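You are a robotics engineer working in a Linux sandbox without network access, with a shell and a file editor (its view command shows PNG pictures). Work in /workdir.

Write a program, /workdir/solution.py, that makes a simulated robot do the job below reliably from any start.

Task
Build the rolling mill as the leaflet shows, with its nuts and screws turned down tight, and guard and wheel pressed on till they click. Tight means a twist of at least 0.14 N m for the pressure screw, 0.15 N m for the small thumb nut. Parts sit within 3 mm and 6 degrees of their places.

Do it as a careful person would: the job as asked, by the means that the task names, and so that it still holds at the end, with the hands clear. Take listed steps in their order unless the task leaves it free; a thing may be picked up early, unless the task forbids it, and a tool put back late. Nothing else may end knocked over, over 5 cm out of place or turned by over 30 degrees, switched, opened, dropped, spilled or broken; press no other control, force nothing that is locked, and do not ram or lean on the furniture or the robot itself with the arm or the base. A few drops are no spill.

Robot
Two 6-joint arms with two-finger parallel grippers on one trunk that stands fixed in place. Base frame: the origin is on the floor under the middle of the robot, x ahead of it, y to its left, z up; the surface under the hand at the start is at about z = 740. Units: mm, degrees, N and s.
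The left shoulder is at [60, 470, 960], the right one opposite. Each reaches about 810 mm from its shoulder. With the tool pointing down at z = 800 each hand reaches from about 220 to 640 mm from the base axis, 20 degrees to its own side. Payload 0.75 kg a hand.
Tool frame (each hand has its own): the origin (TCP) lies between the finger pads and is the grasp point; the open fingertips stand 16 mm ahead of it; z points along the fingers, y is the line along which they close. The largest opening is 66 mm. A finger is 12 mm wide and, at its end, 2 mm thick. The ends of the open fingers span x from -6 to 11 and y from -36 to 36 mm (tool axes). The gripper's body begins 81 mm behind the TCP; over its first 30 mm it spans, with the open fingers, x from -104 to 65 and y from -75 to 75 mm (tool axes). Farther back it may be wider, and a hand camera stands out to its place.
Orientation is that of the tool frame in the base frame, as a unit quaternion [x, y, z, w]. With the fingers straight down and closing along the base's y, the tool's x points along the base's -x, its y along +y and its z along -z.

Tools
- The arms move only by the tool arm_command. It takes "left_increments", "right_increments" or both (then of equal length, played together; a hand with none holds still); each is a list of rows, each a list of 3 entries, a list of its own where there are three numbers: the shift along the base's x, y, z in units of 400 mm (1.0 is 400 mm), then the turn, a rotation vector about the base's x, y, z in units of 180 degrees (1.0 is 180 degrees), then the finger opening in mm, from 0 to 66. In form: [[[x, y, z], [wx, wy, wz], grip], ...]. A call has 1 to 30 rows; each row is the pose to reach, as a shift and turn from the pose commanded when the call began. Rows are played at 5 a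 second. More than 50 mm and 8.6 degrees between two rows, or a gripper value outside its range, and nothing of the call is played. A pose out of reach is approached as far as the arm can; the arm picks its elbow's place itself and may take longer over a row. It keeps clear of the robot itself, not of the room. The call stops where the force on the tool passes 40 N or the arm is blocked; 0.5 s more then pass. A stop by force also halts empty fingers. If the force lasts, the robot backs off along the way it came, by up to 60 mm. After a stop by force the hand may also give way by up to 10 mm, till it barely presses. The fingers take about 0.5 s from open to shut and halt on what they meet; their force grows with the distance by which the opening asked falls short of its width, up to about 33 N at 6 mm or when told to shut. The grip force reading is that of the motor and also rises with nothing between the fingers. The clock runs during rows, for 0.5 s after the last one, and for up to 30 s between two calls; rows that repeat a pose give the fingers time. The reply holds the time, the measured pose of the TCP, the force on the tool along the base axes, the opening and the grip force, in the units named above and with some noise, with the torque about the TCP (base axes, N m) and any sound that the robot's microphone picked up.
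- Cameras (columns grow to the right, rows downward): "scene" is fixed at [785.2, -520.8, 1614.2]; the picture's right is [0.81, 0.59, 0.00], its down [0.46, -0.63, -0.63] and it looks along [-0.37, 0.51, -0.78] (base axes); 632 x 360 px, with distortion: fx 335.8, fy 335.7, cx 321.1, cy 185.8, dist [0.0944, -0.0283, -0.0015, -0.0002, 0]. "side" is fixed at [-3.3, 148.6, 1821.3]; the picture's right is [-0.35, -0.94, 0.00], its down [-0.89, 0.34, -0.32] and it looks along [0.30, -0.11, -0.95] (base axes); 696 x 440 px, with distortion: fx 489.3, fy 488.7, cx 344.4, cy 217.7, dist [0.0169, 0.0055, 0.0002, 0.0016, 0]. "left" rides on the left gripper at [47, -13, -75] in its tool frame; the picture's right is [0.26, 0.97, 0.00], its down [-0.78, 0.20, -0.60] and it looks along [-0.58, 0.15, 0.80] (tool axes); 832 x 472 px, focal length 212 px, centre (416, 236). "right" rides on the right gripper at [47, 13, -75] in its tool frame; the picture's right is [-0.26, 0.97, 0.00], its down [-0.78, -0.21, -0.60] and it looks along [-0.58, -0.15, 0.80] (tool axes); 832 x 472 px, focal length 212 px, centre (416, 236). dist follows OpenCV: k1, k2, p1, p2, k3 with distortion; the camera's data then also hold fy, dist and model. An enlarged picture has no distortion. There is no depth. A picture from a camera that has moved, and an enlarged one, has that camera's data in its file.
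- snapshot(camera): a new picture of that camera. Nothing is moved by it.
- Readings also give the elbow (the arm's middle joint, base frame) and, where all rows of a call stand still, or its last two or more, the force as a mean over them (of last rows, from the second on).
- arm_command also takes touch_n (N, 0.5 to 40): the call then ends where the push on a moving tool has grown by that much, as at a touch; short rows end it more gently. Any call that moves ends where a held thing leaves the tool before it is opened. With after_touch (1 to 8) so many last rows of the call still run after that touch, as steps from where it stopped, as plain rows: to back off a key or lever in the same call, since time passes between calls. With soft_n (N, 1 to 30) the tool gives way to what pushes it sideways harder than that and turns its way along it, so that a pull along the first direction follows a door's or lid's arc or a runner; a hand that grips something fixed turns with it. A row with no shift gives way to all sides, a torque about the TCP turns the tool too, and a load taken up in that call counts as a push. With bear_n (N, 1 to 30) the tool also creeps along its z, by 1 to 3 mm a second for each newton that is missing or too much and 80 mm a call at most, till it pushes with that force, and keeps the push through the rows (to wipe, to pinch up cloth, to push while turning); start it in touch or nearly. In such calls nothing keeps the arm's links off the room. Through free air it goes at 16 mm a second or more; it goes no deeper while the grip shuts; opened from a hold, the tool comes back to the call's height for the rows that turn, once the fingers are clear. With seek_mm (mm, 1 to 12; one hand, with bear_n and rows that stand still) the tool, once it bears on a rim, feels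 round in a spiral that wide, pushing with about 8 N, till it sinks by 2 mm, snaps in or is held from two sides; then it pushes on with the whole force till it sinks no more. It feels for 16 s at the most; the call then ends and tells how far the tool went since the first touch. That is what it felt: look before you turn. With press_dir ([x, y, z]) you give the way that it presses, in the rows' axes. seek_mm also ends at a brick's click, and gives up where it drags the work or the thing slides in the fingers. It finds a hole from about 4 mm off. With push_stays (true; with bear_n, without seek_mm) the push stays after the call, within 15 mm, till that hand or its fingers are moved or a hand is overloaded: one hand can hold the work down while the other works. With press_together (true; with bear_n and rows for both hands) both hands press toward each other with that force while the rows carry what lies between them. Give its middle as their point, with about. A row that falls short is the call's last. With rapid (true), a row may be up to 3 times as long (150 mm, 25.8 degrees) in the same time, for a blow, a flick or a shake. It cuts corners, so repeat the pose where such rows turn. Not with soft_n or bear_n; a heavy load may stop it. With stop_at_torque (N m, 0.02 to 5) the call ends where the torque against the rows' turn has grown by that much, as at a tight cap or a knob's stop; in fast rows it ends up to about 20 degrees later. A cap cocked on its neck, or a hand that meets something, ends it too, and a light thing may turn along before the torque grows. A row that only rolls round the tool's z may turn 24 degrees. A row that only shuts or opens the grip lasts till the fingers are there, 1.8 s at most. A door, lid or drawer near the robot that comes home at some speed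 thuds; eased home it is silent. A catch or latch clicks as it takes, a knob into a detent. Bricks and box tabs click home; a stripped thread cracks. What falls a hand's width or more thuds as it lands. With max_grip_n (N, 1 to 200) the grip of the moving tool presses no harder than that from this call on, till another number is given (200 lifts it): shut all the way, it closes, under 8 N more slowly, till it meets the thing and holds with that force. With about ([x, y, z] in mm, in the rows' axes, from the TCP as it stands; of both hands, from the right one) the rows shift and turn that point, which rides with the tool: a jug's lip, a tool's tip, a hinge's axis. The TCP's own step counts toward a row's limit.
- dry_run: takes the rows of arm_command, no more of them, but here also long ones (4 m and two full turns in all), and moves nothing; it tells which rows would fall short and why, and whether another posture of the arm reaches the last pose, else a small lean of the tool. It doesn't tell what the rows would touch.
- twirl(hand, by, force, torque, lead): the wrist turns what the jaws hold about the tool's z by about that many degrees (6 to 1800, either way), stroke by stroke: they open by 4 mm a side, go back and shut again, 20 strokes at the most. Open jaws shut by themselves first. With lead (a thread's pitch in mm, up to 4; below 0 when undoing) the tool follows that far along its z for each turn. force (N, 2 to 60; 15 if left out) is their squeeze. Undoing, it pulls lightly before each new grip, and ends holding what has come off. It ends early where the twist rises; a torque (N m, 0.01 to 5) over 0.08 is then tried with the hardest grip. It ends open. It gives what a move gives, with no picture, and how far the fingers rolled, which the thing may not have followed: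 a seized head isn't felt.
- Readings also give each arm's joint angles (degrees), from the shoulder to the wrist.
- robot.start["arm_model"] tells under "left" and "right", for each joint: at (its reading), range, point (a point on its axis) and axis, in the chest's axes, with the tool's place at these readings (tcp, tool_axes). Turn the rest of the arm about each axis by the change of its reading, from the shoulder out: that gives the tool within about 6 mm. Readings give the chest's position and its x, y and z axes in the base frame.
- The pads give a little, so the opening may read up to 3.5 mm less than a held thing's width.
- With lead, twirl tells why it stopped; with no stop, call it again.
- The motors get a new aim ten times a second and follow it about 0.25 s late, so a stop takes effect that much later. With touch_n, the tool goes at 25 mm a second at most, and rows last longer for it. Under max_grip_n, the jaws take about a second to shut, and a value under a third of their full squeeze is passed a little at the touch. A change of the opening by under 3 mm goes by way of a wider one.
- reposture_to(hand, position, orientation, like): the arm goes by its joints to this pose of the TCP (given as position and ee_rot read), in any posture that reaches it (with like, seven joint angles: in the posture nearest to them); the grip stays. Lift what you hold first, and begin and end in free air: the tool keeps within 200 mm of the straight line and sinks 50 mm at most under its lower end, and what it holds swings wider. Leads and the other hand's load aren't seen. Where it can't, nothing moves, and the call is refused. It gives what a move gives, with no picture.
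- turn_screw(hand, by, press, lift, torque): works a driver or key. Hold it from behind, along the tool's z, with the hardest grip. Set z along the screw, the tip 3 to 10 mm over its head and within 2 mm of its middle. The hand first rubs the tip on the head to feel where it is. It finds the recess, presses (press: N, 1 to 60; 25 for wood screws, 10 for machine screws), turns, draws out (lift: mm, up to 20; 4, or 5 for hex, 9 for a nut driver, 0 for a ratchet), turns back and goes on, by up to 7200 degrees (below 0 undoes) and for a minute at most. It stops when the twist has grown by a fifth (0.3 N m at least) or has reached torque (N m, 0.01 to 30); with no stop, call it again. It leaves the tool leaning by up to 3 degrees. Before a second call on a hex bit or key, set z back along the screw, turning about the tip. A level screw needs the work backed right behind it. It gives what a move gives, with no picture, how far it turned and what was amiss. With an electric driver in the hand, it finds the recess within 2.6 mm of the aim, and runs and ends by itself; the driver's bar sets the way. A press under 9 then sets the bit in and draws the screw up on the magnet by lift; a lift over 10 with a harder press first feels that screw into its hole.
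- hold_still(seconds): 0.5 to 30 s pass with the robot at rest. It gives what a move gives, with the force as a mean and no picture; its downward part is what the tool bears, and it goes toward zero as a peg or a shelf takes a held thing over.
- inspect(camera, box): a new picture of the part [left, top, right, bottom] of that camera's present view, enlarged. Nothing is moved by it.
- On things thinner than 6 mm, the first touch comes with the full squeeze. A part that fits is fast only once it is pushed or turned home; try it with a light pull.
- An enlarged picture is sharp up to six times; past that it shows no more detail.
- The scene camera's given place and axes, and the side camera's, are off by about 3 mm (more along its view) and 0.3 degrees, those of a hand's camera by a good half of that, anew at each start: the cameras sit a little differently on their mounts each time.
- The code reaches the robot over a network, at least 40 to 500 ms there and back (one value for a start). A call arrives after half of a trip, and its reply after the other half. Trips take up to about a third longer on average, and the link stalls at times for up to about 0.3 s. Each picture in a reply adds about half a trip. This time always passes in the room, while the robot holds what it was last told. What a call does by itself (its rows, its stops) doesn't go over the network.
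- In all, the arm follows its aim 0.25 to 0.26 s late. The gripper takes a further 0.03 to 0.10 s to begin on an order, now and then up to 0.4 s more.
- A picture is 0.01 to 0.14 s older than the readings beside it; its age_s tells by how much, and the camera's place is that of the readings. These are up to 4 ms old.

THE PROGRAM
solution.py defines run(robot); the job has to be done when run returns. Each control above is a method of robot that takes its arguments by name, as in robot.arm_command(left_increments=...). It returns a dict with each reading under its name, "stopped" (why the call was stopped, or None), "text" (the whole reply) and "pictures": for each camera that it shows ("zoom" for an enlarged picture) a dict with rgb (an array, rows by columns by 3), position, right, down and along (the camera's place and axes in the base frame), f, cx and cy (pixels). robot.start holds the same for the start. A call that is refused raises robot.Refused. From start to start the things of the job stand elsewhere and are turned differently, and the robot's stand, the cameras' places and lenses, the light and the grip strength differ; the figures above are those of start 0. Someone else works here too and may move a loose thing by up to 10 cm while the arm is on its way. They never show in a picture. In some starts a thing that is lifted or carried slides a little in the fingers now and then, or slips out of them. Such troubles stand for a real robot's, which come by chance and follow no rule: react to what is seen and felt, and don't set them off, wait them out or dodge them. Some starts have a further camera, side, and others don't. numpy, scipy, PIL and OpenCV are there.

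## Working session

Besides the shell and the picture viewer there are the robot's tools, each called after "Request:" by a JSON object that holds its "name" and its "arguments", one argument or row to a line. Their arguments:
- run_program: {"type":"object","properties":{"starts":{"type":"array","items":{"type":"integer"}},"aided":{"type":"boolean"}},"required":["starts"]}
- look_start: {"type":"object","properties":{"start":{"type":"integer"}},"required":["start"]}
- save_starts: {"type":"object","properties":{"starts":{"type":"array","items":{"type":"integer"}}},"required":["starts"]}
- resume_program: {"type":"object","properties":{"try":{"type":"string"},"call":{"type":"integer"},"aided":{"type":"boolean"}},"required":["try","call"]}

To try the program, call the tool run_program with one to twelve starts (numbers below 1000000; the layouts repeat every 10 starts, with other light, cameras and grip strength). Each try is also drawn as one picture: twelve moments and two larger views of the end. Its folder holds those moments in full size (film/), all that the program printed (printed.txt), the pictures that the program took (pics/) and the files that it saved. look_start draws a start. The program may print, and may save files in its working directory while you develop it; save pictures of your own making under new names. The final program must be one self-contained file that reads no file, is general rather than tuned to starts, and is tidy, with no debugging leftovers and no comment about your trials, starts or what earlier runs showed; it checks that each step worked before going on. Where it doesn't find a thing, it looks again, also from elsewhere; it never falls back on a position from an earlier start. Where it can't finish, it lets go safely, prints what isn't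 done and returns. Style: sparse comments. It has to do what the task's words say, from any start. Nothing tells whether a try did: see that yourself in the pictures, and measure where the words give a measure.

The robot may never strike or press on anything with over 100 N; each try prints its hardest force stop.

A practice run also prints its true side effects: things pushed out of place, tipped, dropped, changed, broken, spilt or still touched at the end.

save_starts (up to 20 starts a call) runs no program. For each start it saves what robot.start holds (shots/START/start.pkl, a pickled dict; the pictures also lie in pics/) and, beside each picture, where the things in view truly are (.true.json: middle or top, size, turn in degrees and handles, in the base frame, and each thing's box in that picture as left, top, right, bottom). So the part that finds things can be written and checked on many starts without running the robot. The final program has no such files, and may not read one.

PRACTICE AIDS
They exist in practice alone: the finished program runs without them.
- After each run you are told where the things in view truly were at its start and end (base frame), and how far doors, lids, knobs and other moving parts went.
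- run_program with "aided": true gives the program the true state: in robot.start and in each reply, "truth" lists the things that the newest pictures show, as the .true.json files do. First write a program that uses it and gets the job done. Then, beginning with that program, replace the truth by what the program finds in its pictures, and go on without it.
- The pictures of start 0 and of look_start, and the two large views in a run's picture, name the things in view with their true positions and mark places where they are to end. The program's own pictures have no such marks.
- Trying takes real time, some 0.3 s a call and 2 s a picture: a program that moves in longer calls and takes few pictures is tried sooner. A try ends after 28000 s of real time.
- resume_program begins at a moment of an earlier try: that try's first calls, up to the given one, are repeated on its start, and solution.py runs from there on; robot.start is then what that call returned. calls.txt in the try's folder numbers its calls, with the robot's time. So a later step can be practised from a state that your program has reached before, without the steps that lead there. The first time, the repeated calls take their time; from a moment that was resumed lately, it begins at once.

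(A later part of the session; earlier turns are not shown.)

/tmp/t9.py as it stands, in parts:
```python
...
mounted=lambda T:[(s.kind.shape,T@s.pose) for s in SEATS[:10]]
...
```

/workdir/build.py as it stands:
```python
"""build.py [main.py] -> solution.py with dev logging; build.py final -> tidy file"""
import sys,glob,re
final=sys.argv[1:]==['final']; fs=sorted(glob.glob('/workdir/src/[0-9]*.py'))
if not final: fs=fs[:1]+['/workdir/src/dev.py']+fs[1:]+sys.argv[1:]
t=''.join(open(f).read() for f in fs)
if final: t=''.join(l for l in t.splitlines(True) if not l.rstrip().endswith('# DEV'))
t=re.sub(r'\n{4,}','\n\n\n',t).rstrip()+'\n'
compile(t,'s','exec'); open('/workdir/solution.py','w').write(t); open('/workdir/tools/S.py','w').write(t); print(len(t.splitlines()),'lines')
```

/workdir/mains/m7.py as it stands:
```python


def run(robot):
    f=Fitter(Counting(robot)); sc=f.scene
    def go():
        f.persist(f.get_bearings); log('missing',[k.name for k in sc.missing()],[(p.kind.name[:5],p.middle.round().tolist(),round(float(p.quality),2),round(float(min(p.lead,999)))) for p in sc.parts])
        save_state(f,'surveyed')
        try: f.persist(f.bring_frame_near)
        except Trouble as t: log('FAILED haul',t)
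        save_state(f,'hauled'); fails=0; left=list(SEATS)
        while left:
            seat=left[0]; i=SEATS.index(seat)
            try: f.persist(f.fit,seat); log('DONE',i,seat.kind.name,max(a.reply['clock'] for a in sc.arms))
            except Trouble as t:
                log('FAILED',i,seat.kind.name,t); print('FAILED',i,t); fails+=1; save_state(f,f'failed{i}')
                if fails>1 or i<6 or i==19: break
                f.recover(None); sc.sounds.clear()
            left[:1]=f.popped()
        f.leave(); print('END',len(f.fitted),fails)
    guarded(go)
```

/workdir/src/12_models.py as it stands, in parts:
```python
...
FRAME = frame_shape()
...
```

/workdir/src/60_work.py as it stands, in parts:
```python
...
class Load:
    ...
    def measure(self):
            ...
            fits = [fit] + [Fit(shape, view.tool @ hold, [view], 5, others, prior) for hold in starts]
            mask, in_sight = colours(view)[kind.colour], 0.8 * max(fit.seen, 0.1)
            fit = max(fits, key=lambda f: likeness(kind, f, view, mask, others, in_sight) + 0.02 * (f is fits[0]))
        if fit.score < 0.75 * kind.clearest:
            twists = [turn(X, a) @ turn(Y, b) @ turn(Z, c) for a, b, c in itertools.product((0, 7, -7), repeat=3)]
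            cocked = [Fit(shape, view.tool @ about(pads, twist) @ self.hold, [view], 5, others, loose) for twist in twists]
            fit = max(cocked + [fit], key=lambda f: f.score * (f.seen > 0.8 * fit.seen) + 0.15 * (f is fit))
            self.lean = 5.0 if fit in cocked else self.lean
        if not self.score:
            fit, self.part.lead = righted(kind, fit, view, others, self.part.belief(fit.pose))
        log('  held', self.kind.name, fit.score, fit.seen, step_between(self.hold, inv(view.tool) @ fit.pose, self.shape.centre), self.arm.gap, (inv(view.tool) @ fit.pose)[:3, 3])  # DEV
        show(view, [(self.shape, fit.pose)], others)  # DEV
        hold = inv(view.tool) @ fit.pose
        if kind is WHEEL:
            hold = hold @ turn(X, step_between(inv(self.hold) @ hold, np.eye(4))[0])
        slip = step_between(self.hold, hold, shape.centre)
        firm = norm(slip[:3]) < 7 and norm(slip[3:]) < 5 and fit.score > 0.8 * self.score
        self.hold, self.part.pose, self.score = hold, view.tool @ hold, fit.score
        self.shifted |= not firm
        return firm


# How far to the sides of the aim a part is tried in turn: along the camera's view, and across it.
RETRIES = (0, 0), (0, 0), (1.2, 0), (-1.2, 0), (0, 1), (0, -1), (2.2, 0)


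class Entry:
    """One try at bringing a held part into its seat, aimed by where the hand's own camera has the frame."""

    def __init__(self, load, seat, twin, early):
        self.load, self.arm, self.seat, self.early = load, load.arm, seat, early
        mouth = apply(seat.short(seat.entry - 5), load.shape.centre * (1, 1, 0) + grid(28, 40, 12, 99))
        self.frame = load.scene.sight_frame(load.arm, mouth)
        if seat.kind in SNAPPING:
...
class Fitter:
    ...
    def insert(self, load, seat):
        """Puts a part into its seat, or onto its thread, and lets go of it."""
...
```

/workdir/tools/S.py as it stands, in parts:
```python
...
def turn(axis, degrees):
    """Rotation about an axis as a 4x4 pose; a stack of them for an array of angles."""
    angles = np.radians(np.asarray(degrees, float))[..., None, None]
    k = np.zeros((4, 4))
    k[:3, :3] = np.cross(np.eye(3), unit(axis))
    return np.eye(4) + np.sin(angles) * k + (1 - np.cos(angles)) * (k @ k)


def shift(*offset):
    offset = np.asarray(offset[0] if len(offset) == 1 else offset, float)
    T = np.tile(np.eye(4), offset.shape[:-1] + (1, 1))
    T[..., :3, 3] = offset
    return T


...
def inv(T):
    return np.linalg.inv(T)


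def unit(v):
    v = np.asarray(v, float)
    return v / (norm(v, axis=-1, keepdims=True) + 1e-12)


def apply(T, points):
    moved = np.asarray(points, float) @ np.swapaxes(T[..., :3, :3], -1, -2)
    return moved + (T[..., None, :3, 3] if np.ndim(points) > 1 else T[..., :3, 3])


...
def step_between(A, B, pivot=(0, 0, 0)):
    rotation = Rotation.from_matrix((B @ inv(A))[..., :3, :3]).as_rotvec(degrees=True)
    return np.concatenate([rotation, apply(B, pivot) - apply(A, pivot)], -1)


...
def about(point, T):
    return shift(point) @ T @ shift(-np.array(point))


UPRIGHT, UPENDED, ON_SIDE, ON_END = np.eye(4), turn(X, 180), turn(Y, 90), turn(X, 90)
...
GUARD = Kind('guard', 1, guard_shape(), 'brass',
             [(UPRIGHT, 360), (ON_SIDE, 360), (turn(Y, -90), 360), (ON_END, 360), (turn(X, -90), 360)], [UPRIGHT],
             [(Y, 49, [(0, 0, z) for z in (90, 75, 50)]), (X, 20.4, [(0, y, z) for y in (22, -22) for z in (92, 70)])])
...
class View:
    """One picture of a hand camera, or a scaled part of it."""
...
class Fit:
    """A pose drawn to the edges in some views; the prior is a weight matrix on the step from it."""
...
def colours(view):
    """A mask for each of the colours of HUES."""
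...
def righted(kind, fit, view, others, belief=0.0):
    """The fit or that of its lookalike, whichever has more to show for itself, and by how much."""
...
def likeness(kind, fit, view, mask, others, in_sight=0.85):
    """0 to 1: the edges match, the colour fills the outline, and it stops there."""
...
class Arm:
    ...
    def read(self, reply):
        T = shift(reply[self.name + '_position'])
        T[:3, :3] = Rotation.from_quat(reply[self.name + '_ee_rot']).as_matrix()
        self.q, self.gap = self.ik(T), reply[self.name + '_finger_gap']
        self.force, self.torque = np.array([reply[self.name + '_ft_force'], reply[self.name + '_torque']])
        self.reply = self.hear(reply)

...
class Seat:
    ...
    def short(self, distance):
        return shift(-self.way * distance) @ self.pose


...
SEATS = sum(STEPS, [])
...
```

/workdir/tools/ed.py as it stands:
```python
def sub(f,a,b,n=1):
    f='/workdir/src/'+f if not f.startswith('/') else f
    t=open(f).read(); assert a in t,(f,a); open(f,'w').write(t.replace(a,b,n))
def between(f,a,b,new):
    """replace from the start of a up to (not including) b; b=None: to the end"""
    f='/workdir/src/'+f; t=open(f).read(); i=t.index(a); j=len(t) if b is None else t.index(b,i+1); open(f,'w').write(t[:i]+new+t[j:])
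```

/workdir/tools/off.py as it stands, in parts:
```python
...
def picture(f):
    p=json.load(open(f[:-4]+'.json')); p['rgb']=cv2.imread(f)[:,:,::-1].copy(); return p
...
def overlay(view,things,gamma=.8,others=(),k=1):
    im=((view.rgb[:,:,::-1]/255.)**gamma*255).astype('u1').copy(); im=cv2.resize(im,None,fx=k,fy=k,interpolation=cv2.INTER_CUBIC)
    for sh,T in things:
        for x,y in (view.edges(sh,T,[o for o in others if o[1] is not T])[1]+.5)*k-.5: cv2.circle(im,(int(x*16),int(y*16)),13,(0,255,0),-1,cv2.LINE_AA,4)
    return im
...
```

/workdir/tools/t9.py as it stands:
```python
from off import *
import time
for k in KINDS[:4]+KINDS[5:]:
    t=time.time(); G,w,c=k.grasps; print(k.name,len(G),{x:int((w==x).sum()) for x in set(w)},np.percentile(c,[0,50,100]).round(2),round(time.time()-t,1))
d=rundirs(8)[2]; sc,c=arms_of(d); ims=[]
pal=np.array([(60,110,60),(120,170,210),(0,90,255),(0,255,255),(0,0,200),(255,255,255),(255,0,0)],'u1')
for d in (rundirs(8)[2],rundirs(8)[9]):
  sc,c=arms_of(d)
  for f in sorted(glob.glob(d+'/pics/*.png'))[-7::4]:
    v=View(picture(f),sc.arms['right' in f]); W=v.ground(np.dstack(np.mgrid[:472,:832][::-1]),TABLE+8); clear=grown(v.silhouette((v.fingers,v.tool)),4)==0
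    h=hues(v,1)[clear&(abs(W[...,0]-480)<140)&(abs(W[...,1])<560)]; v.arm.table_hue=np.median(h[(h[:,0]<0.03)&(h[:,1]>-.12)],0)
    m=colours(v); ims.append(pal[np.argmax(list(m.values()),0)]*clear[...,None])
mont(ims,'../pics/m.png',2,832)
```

```bash
cd /workdir && cat /tmp/t10.py; grep -n "LOOKALIKES\|TALL" src/*.py | head -30
```

```text
exec(open('/tmp/t9.py').read().split("rel=None")[0])
F=shift(357.6,76,741.2)@turn(X,-.6)@turn(Y,3.5)@turn(Z,109.4)
v=View(picture(f'{d}695_right.png'),arm); F=Fit(FRAME,F,[v],4,mounted(F)+[(GUARD.shape,F@SEATS[10].short(100))]).pose
H0=inv(v.tool)@F@SEATS[10].short(114)
print('believed hold, about',H0[:3])
ims=[]
for n in (689,691,694,721,790,815):
    z=View(picture(f'{d}{n}_zoom.png'),arm); mask=colours(z)['brass']
    out=[]
    for dz in (8,4,0,-4,-8,-12,-16,-20,-24):
        g=Fit(GUARD.shape,z.tool@H0@shift(0,0,dz),[z],4); out.append((likeness(GUARD,g,z,mask,[],.5),g,dz))
    print(n,[(dz,round(float(g.score),2),round(float(l),2),round(float((inv(H0)@inv(z.tool)@g.pose)[2,3]))) for l,g,dz in out])
    g=max(out,key=first)[1]; print('   best',step_between(np.eye(4),inv(H0)@inv(z.tool)@g.pose),g.seen)
    ims.append(cv2.resize(overlay(z,[(GUARD.shape,g.pose)]),None,fx=.66,fy=.66,interpolation=cv2.INTER_AREA))
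cv2.imwrite('/workdir/pics/m.png',np.vstack([np.hstack(ims[:3]),np.hstack(ims[3:])]))
src/14_kinds.py:59:        if self not in TALL:
src/14_kinds.py:100:TALL, SNAPPING = (FEED, GUARD, SCREW), (GUARD, WHEEL)
src/14_kinds.py:102:LOOKALIKES = {HALF: (about((0, 0, 8), UPENDED), 2), YOKE: (about((0, 0, 7), UPENDED), 2),
src/25_finding.py:38:        if self.kind not in LOOKALIKES:
src/25_finding.py:40:        axis = LOOKALIKES[self.kind][1]
src/25_finding.py:52:    if kind not in LOOKALIKES:
src/25_finding.py:54:    rival = Fit(kind.shape, fit.pose @ LOOKALIKES[kind][0], [view], 2, others)
src/42_survey.py:61:            best.pose, best.lead = best.pose @ LOOKALIKES[best.kind][0], -best.lead
src/42_survey.py:212:        while part.kind in LOOKALIKES and part.lead < 10 + part.kind.shape.radius / 3 and len(unlike) < 3:
```

```bash
cd /workdir && sed -n 1,24p src/60_work.py; sed -n 120,330p src/60_work.py; grep -n "def likeness" -A25 src/*.py; cat /tmp/t9.py | head -20
```

```text
# ---------------------------------------------------------------- handling

class Load:
    """A part in a hand; hold is its pose in the tool's axes, lean how far it is likely to be off square with the pads."""

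    def __init__(self, scene, arm, part, hold, width, lean):
        self.scene, self.arm, self.part, self.hold, self.width, self.lean = scene, arm, part, hold, width, lean
        self.kind, self.shape, self.origin = part.kind, part.kind.shape, part.pose
        self.score, self.shifted = 0.0, False

    @property
    def pose(self):
        return self.arm.pose @ self.hold

    @property
    def held(self):
        return self.arm.holds(self.width)

    def check(self):
        if not self.held:
            raise Trouble(f'the {self.kind.name} is not in the fingers')

    def push_home(self, leeway):
        """Takes the part on to where it is let go; False if it stays short of that by more than the leeway."""
        arm, kind, way = self.arm, self.seat.kind, self.way
        arm.line(shift(way * (2 * (not self.early) - self.rest)) @ self.tool, 6, rest=2)
        if kind in SNAPPING:
            arm.press(way, 16 if kind is GUARD else 10)
            arm.relax(2 * way)
            log('  snapped', arm.clicked, step_between(self.tool, arm.pose, self.foot), arm.force)  # DEV
            return arm.clicked or kind is WHEEL and self.load.measure() and self.within(leeway, 2.5)
        if not self.seat.thread and not self.within(self.rest + 3):
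            arm.wiggle(way, self.foot)
        return not self.load.held or self.within(self.rest + leeway)

    def withdraw(self):
        left = (self.tool - self.arm.pose)[:3, 3] @ self.way
        self.arm.line(shift(-self.way * (np.clip(left, self.seat.entry, self.seat.travel) + 14)) @ self.tool, 6, rest=3)
        self.arm.settle()
        self.load.measure()


class Fitter:
    def __init__(self, robot):
        self.robot, self.scene = robot, Scene(robot)
        self.planner, self.fitted, self.hauls, self.leaving = Planner(self.scene), {}, 0, False
        self.redone, self.turns = collections.Counter(), collections.Counter()
        self.twists = collections.defaultdict(list)
        _F.append(self)  # DEV

    def standoff(self, arm, tool, terrain, distance=45):
        """A pose behind the given one from which the open hand can look at the work."""
        for rise in range(0, 100, 10):
            T = arm.raised(tool @ shift(0, 0, -distance), tool[2, 3] - distance * tool[2, 2] + rise)
            if terrain.room(T, hand_points(OPEN), 10) > 8:
                break
        return T

    def approach(self, arm, part, onward):
        """Looks at a part from behind the grasp that suits both how it lies and the onward costs."""
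        scene, kind, seen_from = self.scene, part.kind, None
        for attempt in range(6):
            terrain, pose = scene.terrain([part]), scene.bedded(part)
            choices = [pickings(arm, kind, pose, terrain)]
            if seen_from is not None:
                choices.append(pickings(arm, kind, pose, terrain, near=seen_from))
            costs = np.array([holds.cost + kind.grasps[2] + onward - (2 + attempt) * k for k, holds in enumerate(choices)])
            stay, k = np.unravel_index(costs.argmin(), costs.shape)
            if costs[stay, k] == np.inf:
                break
            holds = choices[stay]
            tool = part.pose @ inv(pose) @ holds.tool[k]
            if stay:
                log('pick', arm.name, kind.name, part.middle, 'cost', holds.cost[k], kind.grasps[2][k], onward[k], 'tilt', angle(tool[:3, 2], -Z), 'open', holds.opening[k], kind.grasps[1][k], 'askew', holds.askew, 'lead', part.lead)  # DEV
                return tool, kind.grasps[1][k], holds.opening[k], holds.askew
            scene.travel(arm, self.standoff(arm, tool, scene.terrain()), opening=OPEN, rest=3)
            if not scene.examine(arm, part):
                scene.lose(part)
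                raise Trouble(f'the {kind.name} is not where it was')
            scene.review(arm, part)
            seen_from = tool if attempt or scene.make_sure(arm, part) else None
        raise Trouble(f'there is no grasp for the {kind.name}')

    def pick(self, arm, part, onward):
        tool, width, opening, askew = self.approach(arm, part, onward)
        way, arm.grip = tool[:3, 2], opening
        depth = 16 - apply(inv(tool) @ part.pose, part.kind.shape.corners)[:, 2].min()
        before = shift(-way * (min(depth, 22) + 12)) @ tool
        arm.line(before, 10, rest=2)
        if not arm.creep(tool, way, PAD + 10 * Z, 7):
            arm.line(before, 8, rest=1)
            raise Trouble(f'the hand met something by the {part.kind.name}')
        to_tool = shift(0, -(inv(arm.pose) @ tool)[1, 3], 0) @ inv(arm.pose)
        arm.jaws(0)
        # A part gripped askew may jam a little short of square.
        jam = np.clip(arm.gap - width, 0, 6 * bool(askew))
        hold = to_tool @ about(apply(tool, PAD), turn(Z, askew - 3 * jam * np.sign(askew))) @ part.pose
        load = Load(self.scene, arm, part, hold, width + max(jam - 2, 0), 0.7 + 1.5 * jam)
        log('  gap', arm.gap, arm.force)  # DEV
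        if not load.held:
            self.let_go(arm, max(opening, arm.gap + 6))
            raise Trouble(f'the fingers have missed the {part.kind.name}')
        self.scene.load = load
        arm.line(shift(part.way_out + 15 * part.kind.heavy * Z) @ arm.goal, 8, rest=1)
        load.check()
        part.way_out = 40 * Z
        return load

    def let_go(self, arm, opening, back=35, way=None):
        arm.jaws(opening)
        self.scene.load = None
        arm.line(shift(-back * (arm.goal[:3, 2] if way is None else way)) @ arm.goal, 9, rest=2)

    def set_down(self, load, pose):
        arm, part, scene = load.arm, load.part, self.scene
        terrain = scene.terrain()
        for attempt in range(3):
            holds = Holds(arm, load.kind, pose, terrain, load=load)
            if holds.cost[0] == np.inf:
                raise Trouble(f'the {load.kind.name} cannot be put down as it is held')
            if attempt and alike(holds.tool[0], arm.goal):
                break
            scene.travel(arm, shift(0, 0, 22) @ holds.tool[0], terrain, rest=3)
            load.measure()
        if not arm.line(shift(0, 0, 14) @ holds.tool[0], 8, rest=1):
            raise Trouble(f'the hand met something while putting the {load.kind.name} down')
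        if arm.creep(shift(0, 0, 3) @ holds.tool[0], -Z, load.hold[:3, 3], 6):
            arm.line(shift(0, 0, -6) @ arm.goal, 3, rest=1)
        log('set down', load.kind.name, step_between(holds.tool[0], arm.pose), arm.force)  # DEV
        if arm.pose[2, 3] > holds.tool[0, 2, 3] + 7:
            raise Trouble(f'something is in the way of putting the {load.kind.name} down')
        load.check()
        part.pose = load.kind.settled(pose) @ inv(pose) @ load.pose
        self.let_go(arm, holds.opening[0])
        arm.jaws(OPEN)
        if not scene.examine(arm, part, 8):
            scene.lose(part)
            scene.track()

    def hover(self, load, seat):
        """Carries a part to just short of its seat; the seat's twin that it takes, and how it is let go."""
        arm, scene, terrain = load.arm, self.scene, self.scene.terrain()
        for _ in range(3):
            holds = self.planner.at_seat(arm, seat, terrain, load=load)
            if holds.cost[0] == np.inf:
                break
            T = scene.frame @ seat.short(seat.travel + 18) @ holds.twin[0] @ inv(load.hold)
            scene.travel(arm, T, terrain, rest=3)
            load.shifted = False
            if load.measure():
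                return holds.twin[0], holds.opening[0], holds.early[0]
        raise Trouble(f'the {load.kind.name} cannot be fitted as it is held')

    def insert(self, load, seat):
        """Puts a part into its seat, or onto its thread, and lets go of it."""
        arm, part, kind = load.arm, load.part, seat.kind
        for attempt, miss in enumerate(RETRIES):
            if not attempt or load.shifted:
                twin, opening, early = self.hover(load, seat)
            entry = Entry(load, seat, twin, early)
            if entry.engage(miss) and entry.push_home(4.5 + attempt / 2):
                break
            entry.withdraw()
        else:
            raise Trouble(f'the {kind.name} does not go in')
        back = np.clip(seat.travel + 20, 45, 80) - 20 * bool(seat.thread)
        self.let_go(arm, opening, back, None if kind is WHEEL else entry.way)
        part.seat, part.quality, self.fitted[seat] = seat.pose @ twin, 2, part
        part.pose = self.scene.frame @ part.seat
        arm.jaws(OPEN)

    def sight_seated(self, arm, seat):
        """The frame's pose in this hand's camera, and the fit of the part in a seat, slid along its way in or tilted."""
        scene, part, shape = self.scene, self.fitted[seat], seat.kind.shape
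        frame = scene.sight_frame(arm, apply(part.seat, shape.centre + grid(30, 40, 20, 99)))
        others = [(FRAME, frame), *scene.mounted(frame, part)]
        view = arm.close_up(shape, frame @ shift(-6 * seat.way) @ part.seat, 14)
        loose = abs(seat.way) + X * seat.kind.heavy
        axes = np.kron(np.eye(2), frame[:3, :3])
        prior = axes @ np.diag(np.r_[0.3, 0.3, 0.3, 8 * (1 - loose)]) @ axes.T
        moves = [shift(-rise * seat.way) for rise in np.arange(0, min(seat.entry, 20) + 5, 4)]
        if seat.kind.heavy:
            moves += [about(apply(seat.pose, x * X), turn(Y, np.sign(x) * slant)) for x in CHEEKS for slant in (4, 8)]
        fits = [Fit(shape, frame @ move @ part.seat, [view], 3.5, others, prior) for move in moves]
        fit = max(fits, key=lambda fit: fit.score * (fit.seen > 0.2))
        show(view, [(shape, fit.pose)], others)  # DEV
        log('gauge', seat.kind.name, np.array([f.score for f in fits]), fit.seen, step_between(part.seat, inv(frame) @ fit.pose, shape.centre), 'ray', angle(fit.pose[:3, 3] - view.pose[:3, 3], -Z))  # DEV
        return frame, fit

    def gauge(self, seat, most):
        """The frame's pose, and how far the part of a seat stands proud; it is loose again if by more than most."""
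        scene, part, arm, centre = self.scene, self.fitted[seat], self.scene.busy, seat.kind.shape.centre
        middle, way = apply(scene.frame @ part.seat, centre), scene.frame[:3, :3] @ seat.way
        ends, rays, best = centre + seat.kind.heavy * np.outer(CHEEKS, X), [way], 0
        for attempt in range(4):
            if attempt and not scene.look(arm, middle, 135 + seat.kind.shape.radius, unlike=rays):
                break
            rays.append(middle - arm.camera[:3, 3])
            if not attempt and (angle(rays[-1], way) < 12 or not arm.sees(middle[None]).all()):
                continue
            frame, fit = self.sight_seated(arm, seat)
            height = ((apply(part.seat, ends) - apply(inv(frame) @ fit.pose, ends)) @ seat.way).max()
            clear = fit.score * (fit.seen > 0.2) / seat.kind.clearest
            if clear > 0.8 - 0.03 * attempt - 0.06 * self.redone[seat] and -5 < height < most:
                return frame, height
            if clear > best:
                best, part.pose = clear, fit.pose
        self.unseat(seat)

    def unseat(self, seat):
        log('UNSEAT', seat.kind.name)  # DEV
        part = self.fitted.pop(seat)
        self.redone[seat] += 1
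        self.turns[seat], self.twists[seat] = 0, []
        part.seat, part.quality, part.lead = None, 0.6, 0.0
        part.way_out = -self.scene.frame[:3, :3] @ seat.way * (seat.travel + 15)
        raise Trouble(f'the {seat.kind.name} is not in its place')

    def wind_down(self, seat):
        """Turns a nut or screw on its thread with the wrist, grip after grip, till it is tight."""
        scene, width = self.scene, seat.kind.pinches[0][1]
        grips, opening = wind_grips(seat.kind), width + 12
        above = scene.frame @ seat.short(seat.entry + 20) @ grips
        arm = min(scene.arms, key=lambda arm: arm.strain(above, 0).min() + (arm is not scene.busy))
        k = abs(arm.joints(above)[:, 5] - arm.want[5]).argmin()
        scene.travel(arm, above[k], opening=opening + 10, rest=3)
        frame, height = self.gauge(seat, seat.entry - 1.5)
        if norm(arm.goal - above[k]) > 1:
            scene.travel(arm, above[k], opening=opening + 10, rest=3)
        tool, snug, arm.grip = frame @ seat.pose @ grips[k], False, opening
        def say(what): log('  ', what, arm.reply['clock'], 'q7', arm.q[5], 'gap', arm.gap, 'F', arm.force, 'T', arm.torque[2], 'off', step_between(tool, arm.pose, AXLE)[3:], 'lag', (arm.want - arm.q)[5])  # DEV
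        arm.creep(shift(0, 0, height) @ tool, -Z, AXLE, 9, 2)
        for stroke in range(int(height) + 6):
src/25_finding.py:60:def likeness(kind, fit, view, mask, others, in_sight=0.85):
src/25_finding.py-61-    """0 to 1: the edges match, the colour fills the outline, and it stops there."""
src/25_finding.py-62-    if not fit.score or apply(fit.pose, kind.shape.corners)[:, 2].min() < TABLE - 14:
src/25_finding.py-63-        return 0.0
src/25_finding.py-64-    scale = view.scale(apply(fit.pose, kind.shape.centre))
src/25_finding.py-65-    body = view.silhouette((kind.shape, fit.pose))
src/25_finding.py-66-    free = view.uncovered(others)
src/25_finding.py-67-    inside = (body > 0) & free
src/25_finding.py-68-    around = (grown(body, 3.5 * scale) > grown(body, scale)) & free
src/25_finding.py-69-    if not inside.any() or not around.any():
src/25_finding.py-70-        return 0.0
src/25_finding.py-71-    fit.info = (fit.score, mask[inside].mean(), mask[around].mean(), fit.seen)  # DEV
src/25_finding.py-72-    return fit.score * np.sqrt(mask[inside].mean()) * (1 - mask[around].mean()) * min(fit.seen / in_sight, 1)
src/25_finding.py-73-
src/25_finding.py-74-
src/25_finding.py-75-def presence(kind, fit, views, others):
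src/25_finding.py-76-    """Like likeness, for a part among other things: the edges match, and what shows of it has its colour."""
src/25_finding.py-77-    points, shades = apply(fit.pose, kind.shape.body), []
src/25_finding.py-78-    for view in views:
src/25_finding.py-79-        columns, rows = np.round(view.project(points[view.sees(points, others)])).astype(int).T
src/25_finding.py-80-        shades += list(view.shade(kind.colour)[rows, columns])
src/25_finding.py-81-    fit.info = (fit.score, np.mean(shades or 0), len(shades) / len(points) / len(views))  # DEV
src/25_finding.py-82-    return fit.score * np.sqrt(np.mean(shades or 0)) * min(4 * len(shades) / len(points) / len(views), 1)
src/25_finding.py-83-
src/25_finding.py-84-
src/25_finding.py-85-def hunt(kind, views, others, place):
import sys,time; sys.path.insert(0,'/workdir/tools')
from off import *
np.set_printoptions(precision=1,suppress=True,linewidth=160)
f=state_of('/workdir/runs/046_start70/hauled.pkl'); sc=f.scene; arm=sc.arms[1]; arm.errors[:]=0; arm.gap=48.4
d='/workdir/runs/051_start90/pics/'
F0=shift(368,88,TABLE)@turn(Z,109.4)
mounted=lambda T:[(s.kind.shape,T@s.pose) for s in SEATS[:10]]
rng=np.random.default_rng(0); ims=[]
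rel=None
for n,zs in ((695,(694,696)),(722,(721,723)),(738,(737,739)),(750,(749,751)),(781,(780,782))):
    v=View(picture(f'{d}{n}_right.png'),arm); z0,z1=[View(picture(f'{d}{k}_zoom.png'),arm) for k in zs]
    if rel is None:
        best=None
        for k in range(60):
            T=about(v.pose[:3,3],turn(X,rng.normal(0,2.5))@turn(Y,rng.normal(0,2.5))@turn(Z,rng.normal(0,3)))@shift(rng.normal(0,4,3))@F0
            g=(GUARD.shape,T@SEATS[10].short(114))
            fit=Fit(FRAME,T,[v],8,mounted(T)+[g]); 
            if best is None or fit.evidence>best.evidence: best=fit
        F=best.pose
    G0=F@SEATS[10].short(114) if rel is None else v.pose@rel
```

```bash
cd /workdir && sed -n 40,115p src/14_kinds.py; grep -n -i "guard" src/12*.py src/10*.py src/13*.py 2>/dev/null | head; cat runs/051_start90/printed.txt | head -40
```

```text
                        continue
                    lever = norm(np.cross(apply(poses[k], pad[touch[k]].mean(0)) - self.balance, axis))
                    shallow = max(pad[touch[k], 2].min() - 7, 0) / (1.7 if self is WHEEL else 3)
                    cost = 30 / touch[k].sum() + lever * self.shape.radius / 1200 + shallow ** 2 + sum(surcharge)
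                    found += [(tool, width, cost, self.hides_foot(tool)) for tool in poses[k] @ HALF_TURNS @ shift(-PAD)
                              if self.shape.distance(apply(tool, hand_points(width + 3))).min() > 0.3]
        return [np.array(column) for column in zip(*found)]

    def settled(self, T):
        """The pose that a part ends in when it is let go at T."""
        if not self.tips or abs(angle(T[:3, 2], Z) - self.tips[0]) > 3:
            return T
        attitude = placed(T @ turn(X, self.tips[1] - self.tips[0]), 0)
        return resting(self.shape, attitude, apply(T, self.shape.centre), apply(T, self.shape.corners)[:, 2].min())

    def same_pose(self, A, B, mm=4):
        return (alike(A @ self.twins, B) & (norm(apply(A, self.shape.centre) - apply(B, self.shape.centre)) < mm)).any()

    def hides_foot(self, tool):
        if self not in TALL:
            return self is YOKE and angle(apply(tool, EYES).mean(0) - self.balance, Z) < 18
        foot = self.shape.points[self.shape.points[:, 2] < 1]
        return np.any([self.shape.hides(foot, eye) for eye in apply(tool, EYES)], 0).mean() > 0.85


def about(point, T):
    return shift(point) @ T @ shift(-np.array(point))


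UPRIGHT, UPENDED, ON_SIDE, ON_END = np.eye(4), turn(X, 180), turn(Y, 90), turn(X, 90)
HALF_TURNS = turn(Z, [0, 180])
SPINS = np.arange(0, 360, 15)

HALF = Kind('half bearing', 4, bearing_shape(16, [16]), 'copper',
            [(UPRIGHT, 180), (UPENDED, 180), (ON_SIDE, 360), (ON_END, 360)], HALF_TURNS,
            [(X, 25, [(0, 0, 4.5), (0, 13, 8)]), (Y, 42, [(0, 0, 8)]), (Z, 16, [(0, 13, 8)])])
DOUBLE = Kind('double bearing', 2, bearing_shape(33.2, [0, 33.2]), 'brass',
              [(UPRIGHT, 180), (ON_SIDE, 180), (ON_END, 180)],
              [*HALF_TURNS, *about((0, 0, 16.6), UPENDED @ HALF_TURNS)],
              [(X, 25, [(0, 0, 16.6), (0, 13, 24), (0, -13, 24)]), (Y, 42, [(0, 0, 16.6)]),
               (Z, 33.2, [(0, 13, 16.6)])])
LONG, SHORT = (Kind(name + ' roller', 1, shape, 'grey', [(UPRIGHT, 360)], turn(X, SPINS),
                    [(Y, 32, [(-7, 0, 0)])], (-7, 0, 0))
               for name, shape in (('long', roller_shape(73, stub=True)), ('short', roller_shape(60))))
FEED = Kind('feed table', 2, feed_shape(), 'grey',
            [(UPRIGHT, 180), (UPENDED, 180), (turn(X, 59.1), 360), (turn(Y, 74.9), 360)], HALF_TURNS,
            [(X, 43.8, [(0, y, 60.5) for y in (0, 18, 34)]), (X, 13.9, [(0, 0, 35)]), (Y, 13.9, [(0, 0, 35)]),
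             (Z, 10.5, [(20.6, y, 60.55) for y in (0, 22, -22)], 8)],
            (0, 0, 50), steady=3, tips=(95, 59.1))
GUARD = Kind('guard', 1, guard_shape(), 'brass',
             [(UPRIGHT, 360), (ON_SIDE, 360), (turn(Y, -90), 360), (ON_END, 360), (turn(X, -90), 360)], [UPRIGHT],
             [(Y, 49, [(0, 0, z) for z in (90, 75, 50)]), (X, 20.4, [(0, y, z) for y in (22, -22) for z in (92, 70)])])
YOKE = Kind('yoke', 2, yoke_shape(), 'grey', [(UPRIGHT, 180), (ON_END, 360), (turn(X, 175), 180), (ON_SIDE, 360)],
            HALF_TURNS, [(X, 20, [(0, y, 7) for y in (0, 18, 34)]), (Z, 14, [(0, y, 7) for y in (22, 36)])], steady=2)
NUT = Kind('nut', 4, nut_shape(), 'brass', [(UPRIGHT, 1), (UPENDED, 1), (ON_END, 360), (turn(X, 52), 360)],
           turn(Z, SPINS), [(Y, 22.3, [(0, 0, 10), (0, 0, 6.5)])], (0, 0, 9), steady=3, tips=(105, 90))
SCREW = Kind('pressure screw', 2, screw_shape(), 'grey', [(UPRIGHT, 1), (UPENDED, 1), (turn(X, 76.8), 360)],
             turn(Z, SPINS), [(Y, 29.4, [(0, 0, 53.6), (0, 0, 49)])], (0, 0, 45), steady=3, tips=(110, 76.8))
WHEEL = Kind('wheel', 1, wheel_shape(), 'red', [(UPRIGHT, 360), (ON_SIDE, 1), (turn(Y, -90), 1)],
             turn(X, SPINS), [(X, 12.2, [(0, 0, 30)])], (0, 0, 0), steady=0)
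TALL, SNAPPING = (FEED, GUARD, SCREW), (GUARD, WHEEL)
# Turns after which a part looks nearly, but not quite, the same, and which of its axes they reverse.
LOOKALIKES = {HALF: (about((0, 0, 8), UPENDED), 2), YOKE: (about((0, 0, 7), UPENDED), 2),
              NUT: (about((0, 0, 10), UPENDED), 2), GUARD: (HALF_TURNS[1], 0), WHEEL: (HALF_TURNS[1], 0)}
KINDS = LONG, SHORT, FEED, GUARD, WHEEL, YOKE, SCREW, DOUBLE, HALF, NUT
src/12_models.py:58:def guard_shape():
Setback: the right arm met something on its way.
Setback: the guard does not go in.
Setback: something is in the way of putting the guard down.
Setback: something is in the way of putting the guard down.
Setback: the guard does not go in.
Setback: the guard does not go in.
Setback: the guard does not go in.
Setback: the guard does not go in.
Setback: the guard does not go in.
Stopped: the guard does not go in. Not done: guard, yoke, yoke, nut, nut, nut, nut, pressure screw, pressure screw, wheel
```

```bash
cd /workdir && sed -n 58,70p src/12_models.py; cat > /tmp/t11.py <<'EOF'
exec(open('/tmp/t9.py').read().split("rel=None")[0])
np.set_printoptions(precision=2,suppress=True,linewidth=200)
F=shift(357.6,76,741.2)@turn(X,-.6)@turn(Y,3.5)@turn(Z,109.4)
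v=View(picture(f'{d}695_right.png'),arm); F=Fit(FRAME,F,[v],4,mounted(F)+[(GUARD.shape,F@SEATS[10].short(100))]).pose
H0=inv(v.tool)@F@SEATS[10].short(114)
print(H0, GUARD.clearest)
for n in (689,691,694,721,790):
    z=View(picture(f'{d}{n}_zoom.png'),arm); mask=colours(z)['brass']
    axes=np.kron(np.eye(2), z.tool[:3,:3]); off=.7
    prior=axes @ np.diag(np.array([off, 4, off, 3, np.clip(off, 1, 2), 2.5]) ** -2) @ axes.T
    t=time.time()
    for dz in (4,0,-4,-8,-12,-16,-20,-24,-28):
        g=Fit(GUARD.shape,z.tool@H0@shift(0,0,dz),[z],5,[],prior); l=likeness(GUARD,g,z,mask,[],.5)
        print(n,dz,round(float(g.score),2),round(float(l),2),np.array(g.info),step_between(np.eye(4),inv(H0)@inv(z.tool)@g.pose))
    print(time.time()-t)
EOF
python3 /tmp/t11.py
```

```text
def guard_shape():
    s = Shape()
    s.block((-10.2, -7.2), 21.6, (0, 98))
    s.block(10.2, 24.5, (98, 101))
    for a in SIGNS:
        s.block(10.2, (a * 21.6, a * 24.5), (0, 98))
    return s.finish(1.5)


def yoke_shape():
    s = Shape()
    s.block(10, 46, (0, 14))
    s.rod(Z, (14, 17.5), 9)
[[  0.94  -0.     0.34 -15.67]
 [ -0.    -1.     0.    -2.56]
 [  0.34  -0.01  -0.94  71.82]
 [  0.     0.     0.     1.  ]] 0.85
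689 4 0.51 0.38 [0.51 0.56 0.01 0.92] [-0.11  1.12 -0.11 -0.4   0.2   5.25]
689 0 0.44 0.34 [0.44 0.63 0.01 0.92] [-0.23  1.31 -0.21 -0.5   0.39 -0.16]
689 -4 0.68 0.55 [0.68 0.68 0.01 0.92] [ 0.08  1.88 -0.01 -0.52  0.26 -6.27]
689 -8 0.72 0.61 [0.72 0.73 0.01 0.91] [-0.23  1.79 -0.02 -0.99  0.58 -8.94]
689 -12 0.75 0.67 [0.75 0.79 0.   0.91] [ -0.13   1.19   0.03  -0.71   0.46 -11.79]
689 -16 0.75 0.67 [0.75 0.79 0.   0.9 ] [ -0.11   1.31   0.03  -0.94   0.41 -12.12]
689 -20 0.64 0.59 [0.64 0.86 0.   0.92] [ -0.03   0.16   0.     0.18   0.2  -15.5 ]
689 -24 0.98 0.97 [0.98 0.99 0.   0.97] [  0.16   0.43   0.27  -2.11  -0.35 -22.5 ]
689 -28 0.97 0.97 [0.97 0.99 0.   0.97] [  0.17   0.42   0.27  -2.11  -0.34 -22.69]
0.10350227355957031
691 4 0.74 0.64 [0.74 0.81 0.04 0.97] [-0.18  0.46  0.28 -1.98  0.22  3.15]
691 0 0.81 0.77 [0.81 0.9  0.   0.97] [-0.03  0.47  0.28 -2.03  0.18 -2.25]
691 -4 0.81 0.77 [0.81 0.91 0.   0.97] [-0.16  0.46  0.28 -2.02 -0.04 -2.68]
691 -8 0.82 0.67 [0.82 0.95 0.16 0.97] [ 0.08  0.47  0.28 -2.07 -0.08 -8.11]
691 -12 0.86 0.6 [0.86 0.97 0.29 0.97] [ -0.15   0.46   0.28  -2.11   0.22 -12.93]
691 -16 0.91 0.57 [0.91 0.99 0.37 0.97] [  0.08   0.48   0.28  -2.17  -0.13 -19.2 ]
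691 -20 0.97 0.59 [0.97 0.99 0.39 0.97] [  0.19   0.47   0.28  -2.2   -0.26 -22.34]
691 -24 0.97 0.59 [0.97 1.   0.39 0.97] [  0.19   0.47   0.28  -2.19  -0.26 -22.55]
691 -28 0.97 0.59 [0.97 1.   0.39 0.97] [  0.19   0.46   0.28  -2.19  -0.27 -22.69]
0.15011858940124512
694 4 0.41 0.35 [0.41 0.73 0.   0.93] [-0.05  0.19  0.19  0.67  0.22  4.21]
694 0 0.48 0.42 [0.48 0.78 0.   0.94] [-0.21  0.17 -0.46  0.18  0.3   2.09]
694 -4 0.4 0.28 [0.4  0.82 0.24 0.93] [ 0.02  0.37 -0.37 -0.07  0.02 -4.89]
694 -8 0.6 0.35 [0.6  0.76 0.33 0.91] [ -0.19   1.61   0.24  -1.06   0.45 -10.67]
694 -12 0.6 0.36 [0.6  0.84 0.35 0.92] [  0.01   0.38  -0.06   0.09   0.41 -14.34]
694 -16 0.92 0.57 [0.92 0.99 0.38 0.97] [  0.09   0.45   0.32  -2.14  -0.13 -19.34]
694 -20 0.98 0.59 [0.98 1.   0.39 0.97] [  0.24   0.45   0.32  -2.17  -0.18 -22.7 ]
694 -24 0.97 0.59 [0.97 1.   0.39 0.97] [  0.24   0.45   0.32  -2.17  -0.18 -22.86]
694 -28 0.95 0.57 [0.95 1.   0.4  0.97] [  0.28   0.45   0.32  -2.17  -0.25 -23.66]
0.15577054023742676
721 4 0.5 0.43 [0.5  0.76 0.   0.93] [-0.13 -0.04  0.07  0.59  0.46  1.05]
721 0 0.5 0.44 [0.5  0.78 0.   0.93] [-0.15  0.46 -0.11 -0.35  0.2   0.28]
721 -4 0.42 0.31 [0.42 0.81 0.18 0.93] [ 0.06  0.16 -0.01  0.27  0.04 -5.05]
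721 -8 0.7 0.41 [0.7  0.81 0.34 0.92] [ -0.1    0.32   0.39   0.32   0.34 -11.98]
721 -12 0.62 0.37 [0.62 0.82 0.35 0.92] [ -0.03   0.92   0.11  -0.96   0.22 -13.21]
721 -16 0.56 0.34 [0.56 0.94 0.37 0.97] [  0.17  -2.92   0.24   3.36   0.18 -21.32]
721 -20 0.56 0.34 [0.56 0.94 0.37 0.97] [  0.11  -2.94   0.27   3.36  -0.18 -21.85]
721 -24 0.53 0.32 [0.53 0.94 0.38 0.97] [  0.11  -2.97   0.19   3.38  -0.13 -23.11]
721 -28 0.53 0.32 [0.53 0.94 0.38 0.97] [ -0.05  -2.97   0.14   3.37  -0.29 -23.05]
0.15156841278076172
790 4 0.41 0.32 [0.41 0.67 0.04 0.94] [-0.08  0.   -0.53 -0.34  0.19  4.69]
790 0 0.56 0.51 [0.56 0.81 0.   0.97] [ 0.04 -0.23  0.09  0.03  0.26 -4.44]
790 -4 0.51 0.46 [0.51 0.82 0.   0.97] [-0.02 -0.28  0.08  0.06  0.01 -5.14]
790 -8 0.32 0.2 [0.32 0.84 0.32 0.97] [  0.05  -1.06   0.24   1.49   0.52 -14.03]
790 -12 0.49 0.47 [0.49 0.91 0.   0.97] [ -0.73  -1.42  -0.15   0.36  -0.54 -10.77]
790 -16 0.51 0.32 [0.51 0.94 0.35 0.97] [  0.13  -1.63   0.01   0.54  -0.33 -21.07]
790 -20 0.52 0.33 [0.52 0.95 0.36 0.97] [  0.14  -1.66   0.07   0.52  -0.42 -21.64]
790 -24 0.52 0.32 [0.52 0.95 0.36 0.97] [  0.12  -1.7   -0.     0.56  -0.53 -22.16]
790 -28 0.5 0.3 [0.5  0.95 0.38 0.97] [  0.15  -1.72   0.     0.58  -0.51 -23.19]
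0.17274022102355957
```

```bash
cd /workdir && cat > /tmp/t12.py <<'EOF'
exec(open('/tmp/t9.py').read().split("rel=None")[0])
np.set_printoptions(precision=2,suppress=True,linewidth=200)
H0=np.array([[.94,0,.342,-15.67],[0,-1,0,-2.56],[.342,0,-.94,71.82],[0,0,0,1]])
ims=[]
for n in (689,691,721):
    z=View(picture(f'{d}{n}_zoom.png'),arm); mask=colours(z)['brass']
    axes=np.kron(np.eye(2), z.tool[:3,:3]); off=1.5
    prior=axes @ np.diag(np.array([off, 4, off, 3, np.clip(off, 1, 2), 2.5]) ** -2) @ axes.T
    out=[]
    for slant in range(-40,41,8):
      for dz in (-8,-16,-24):
        g=Fit(GUARD.shape,z.tool@H0@shift(0,0,dz)@about((0,0,100),turn(Y,slant)),[z],5,[],prior); l=likeness(GUARD,g,z,mask,[],.5)
        out.append((l,g,slant,dz))
    out.sort(key=lambda o:-o[0])
    for l,g,slant,dz in out[:4]: print(n,slant,dz,round(l,2),np.array(g.info),step_between(np.eye(4),inv(H0)@inv(z.tool)@g.pose,(0,0,100)))
    g=out[0][1]
    ims.append(np.vstack([cv2.resize(im,(480,int(480*im.shape[0]/im.shape[1])),interpolation=cv2.INTER_AREA) for im in (overlay(z,[]),overlay(z,[(GUARD.shape,g.pose)]),cv2.cvtColor((mask*255).astype(np.uint8),cv2.COLOR_GRAY2BGR))]))
h=min(i.shape[0] for i in ims)
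cv2.imwrite('/workdir/pics/m.png',np.hstack([i[:h] for i in ims]))
EOF
python3 /tmp/t12.py
```

```text
689 16 -24 0.98 [0.99 0.99 0.   0.89] [  0.55  14.28   0.4   -1.42  -0.95 -22.22]
689 8 -24 0.95 [0.95 0.99 0.   0.86] [  0.59   6.65   0.4   -1.52  -0.99 -22.73]
689 24 -24 0.87 [0.97 0.81 0.   0.89] [  0.01  21.77   0.29  -1.16  -0.7  -20.57]
689 24 -16 0.87 [0.97 0.81 0.   0.89] [  0.01  21.74   0.25  -1.12  -0.68 -20.3 ]
691 24 -16 0.97 [0.97 0.99 0.   0.89] [  0.08  21.81   0.41  -1.13  -0.68 -20.31]
691 24 -24 0.97 [0.97 0.99 0.   0.89] [  0.09  21.83   0.43  -1.17  -0.69 -20.5 ]
691 16 -8 0.66 [0.71 0.86 0.   0.88] [ -0.36  21.63  -0.83   1.21   0.22 -13.01]
691 0 -8 0.65 [0.84 0.96 0.21 0.97] [-0.4   0.35  0.42 -1.46  0.59 -9.37]
721 24 -24 0.98 [0.98 1.   0.   0.89] [  0.13  20.58   0.46  -1.57  -0.76 -20.44]
721 24 -16 0.98 [0.98 0.99 0.   0.89] [  0.13  20.56   0.43  -1.54  -0.73 -20.25]
721 16 -8 0.74 [0.81 0.85 0.   0.87] [ -0.28  20.39  -0.61   0.92   0.31 -12.25]
721 16 -24 0.55 [0.93 1.   0.4  0.89] [  0.62  14.56   0.54  -1.82  -1.01 -22.12]
```

View /workdir/pics/m.png

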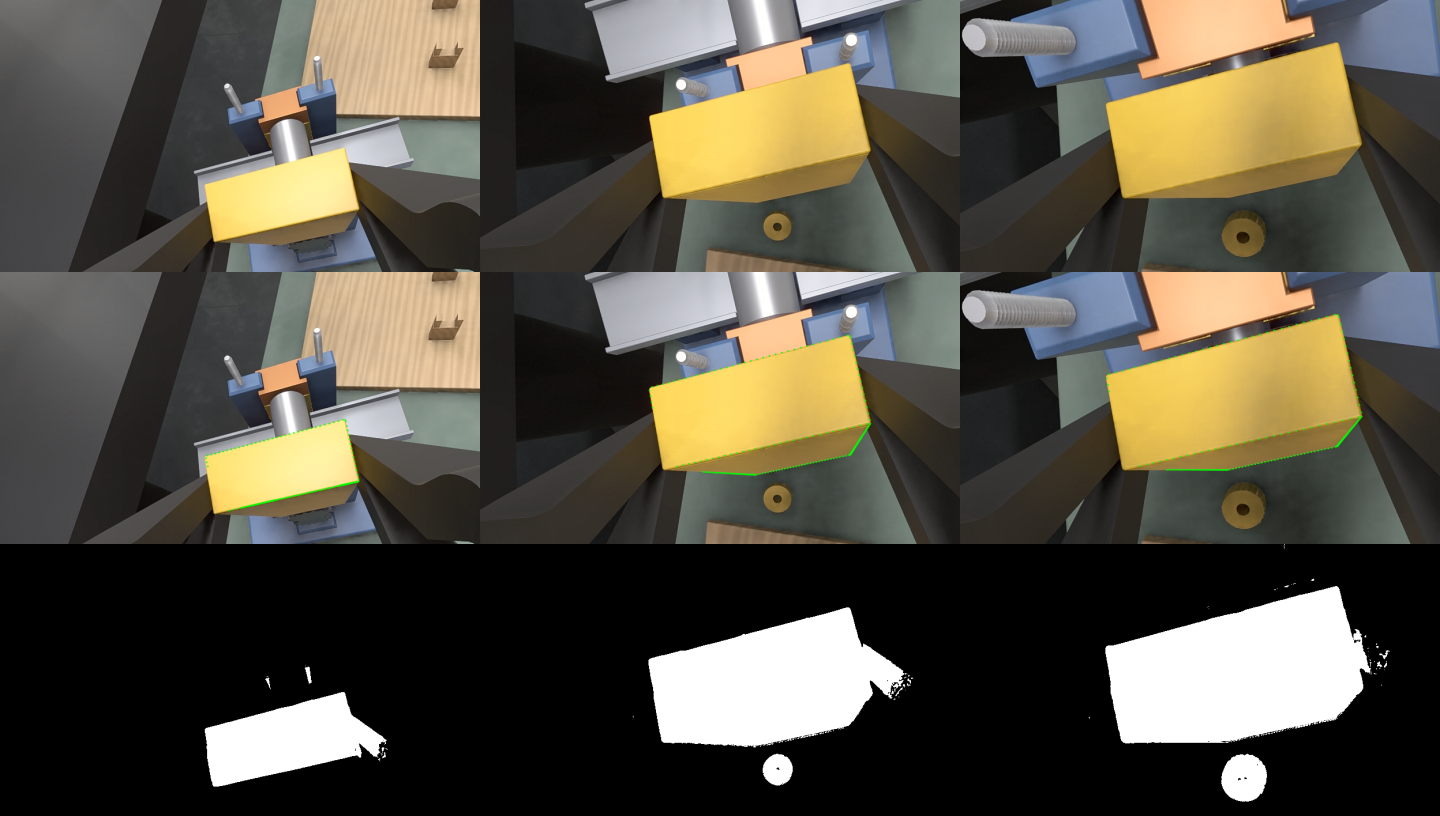

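```bash
cd /workdir && grep -h "held guard" runs/0[3-4]*/printed.txt | awk '{print int($3*20)/20}' | sort -n | uniq -c | tr '\n' ';'; echo; ls runs/051_start90/pics | grep zoom.png | sed 's/_zoom.png//' | sort -n | awk '$1>670' | tr '\n' ' '; python3 - <<'EOF'
import sys; sys.path.insert(0,'/workdir/tools')
from ed import *
sub('60_work.py','''        if not self.score:
            fit, self.part.lead = righted(''','''        if kind is GUARD and fit.score < 0.9:
            fit = self.far_off(fit, view, others, prior)
        if not self.score:
            fit, self.part.lead = righted(''')
sub('60_work.py','''        self.shifted |= not firm
        return firm
''','''        self.shifted |= not firm
        return firm

    def far_off(self, fit, view, others, prior):
        """The given fit, or a plainly better one of the part slid far along itself, swung or held by its other end."""
        kind, centre = self.kind, self.shape.centre
        near, far = sorted(apply(self.hold, np.array([centre * (1, 1, 0), centre * (1, 1, 2)])), key=lambda end: end[2])
        starts = [shift(unit(far - near) * slide) @ about(near, turn(Y, slant)) @ self.hold @ about(centre, end)
                  for slide in range(-8, 41, 8) for slant in range(-40, 41, 10) for end in (UPRIGHT, UPENDED)]
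        fits = [fit] + [Fit(self.shape, view.tool @ hold, [view], 5, others, prior) for hold in starts]
        mask, in_sight = colours(view)[kind.colour], 0.8 * max(fit.seen, 0.1)
        likes = np.array([likeness(kind, f, view, mask, others, in_sight) for f in fits])
        best = fits[likes.argmax()]
        return best if min(likes.max() - likes[0], best.score - fit.score) > 0.08 else fit
''')
EOF
python3 build.py mains/m7.py; python3 tools/lint.py; grep -n "self.centre" src/*.py | head -3; grep -n "def close_up" -A16 src/*.py
```

```text
672 673 674 676 677 689 691 694 696 721 723 737 739 749 751 759 761 768 770 780 782 790 794 804 815 824 826 827 845 847 859 861 873 875 886 888 899 901 912 914 926 928 939 945 953 955 956 958 959 977 979 990 992 1003 1005 1016 1018 1029 1031 1043 1045 1056 1058 1069 1075 1084 1087 1101 1103 1116 1118 1129 1131 1142 1144 1155 1157 1169 1171 1182 1184 1195 1199 1207 1210 1211 1227 1229 1231 1233 1244 1246 1257 1259 1270 1272 1283 1285 1296 1298 1310 1312 1323 1327 1335 1337 1339 1349 1351 1364 1366 1377 1379 1391 1393 1404 1406 1417 1419 1430 1432 1443 1447 1455 2783 lines
attribute? holds items 2728
src/10_shape.py:46:        self.centre = (self.corners.min(0) + self.corners.max(0)) / 2
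src/10_shape.py:47:        self.radius = norm(self.corners - self.centre, axis=1).max()
src/20_vision.py:9:        self.centre = np.array([picture['cx'], picture['cy']]) - 0.5
src/30_arm.py:335:    def close_up(self, shape, T, margin=4.0):
src/30_arm.py-336-        corners = apply(T, shape.corners)
src/30_arm.py-337-        pixels = self.pixels(corners)
src/30_arm.py-338-        slack = margin * 212 / norm(corners.mean(0) - self.camera[:3, 3]) + 2
src/30_arm.py-339-        return self.zoom(np.r_[pixels - slack, pixels + slack])
src/30_arm.py-340-
src/30_arm.py-341-    def viewpoints(self, point, distance):
src/30_arm.py-342-        """Tool poses that have the point in the open part of the camera's view."""
src/30_arm.py-343-        attitudes = (turn(Z, np.arange(0, 360, 20))[:, None, None] @ turn(Y, [1, 12, 24, 36, 48])[:, None]
src/30_arm.py-344-                     @ DOWN @ turn(Z, np.arange(0, 360, 30))).reshape(-1, 4, 4)
src/30_arm.py-345-        return shift(point) @ attitudes @ shift(-self.given_mount[:3, 3] - distance * unit((-0.08, 0, 1)))
src/30_arm.py-346-
```

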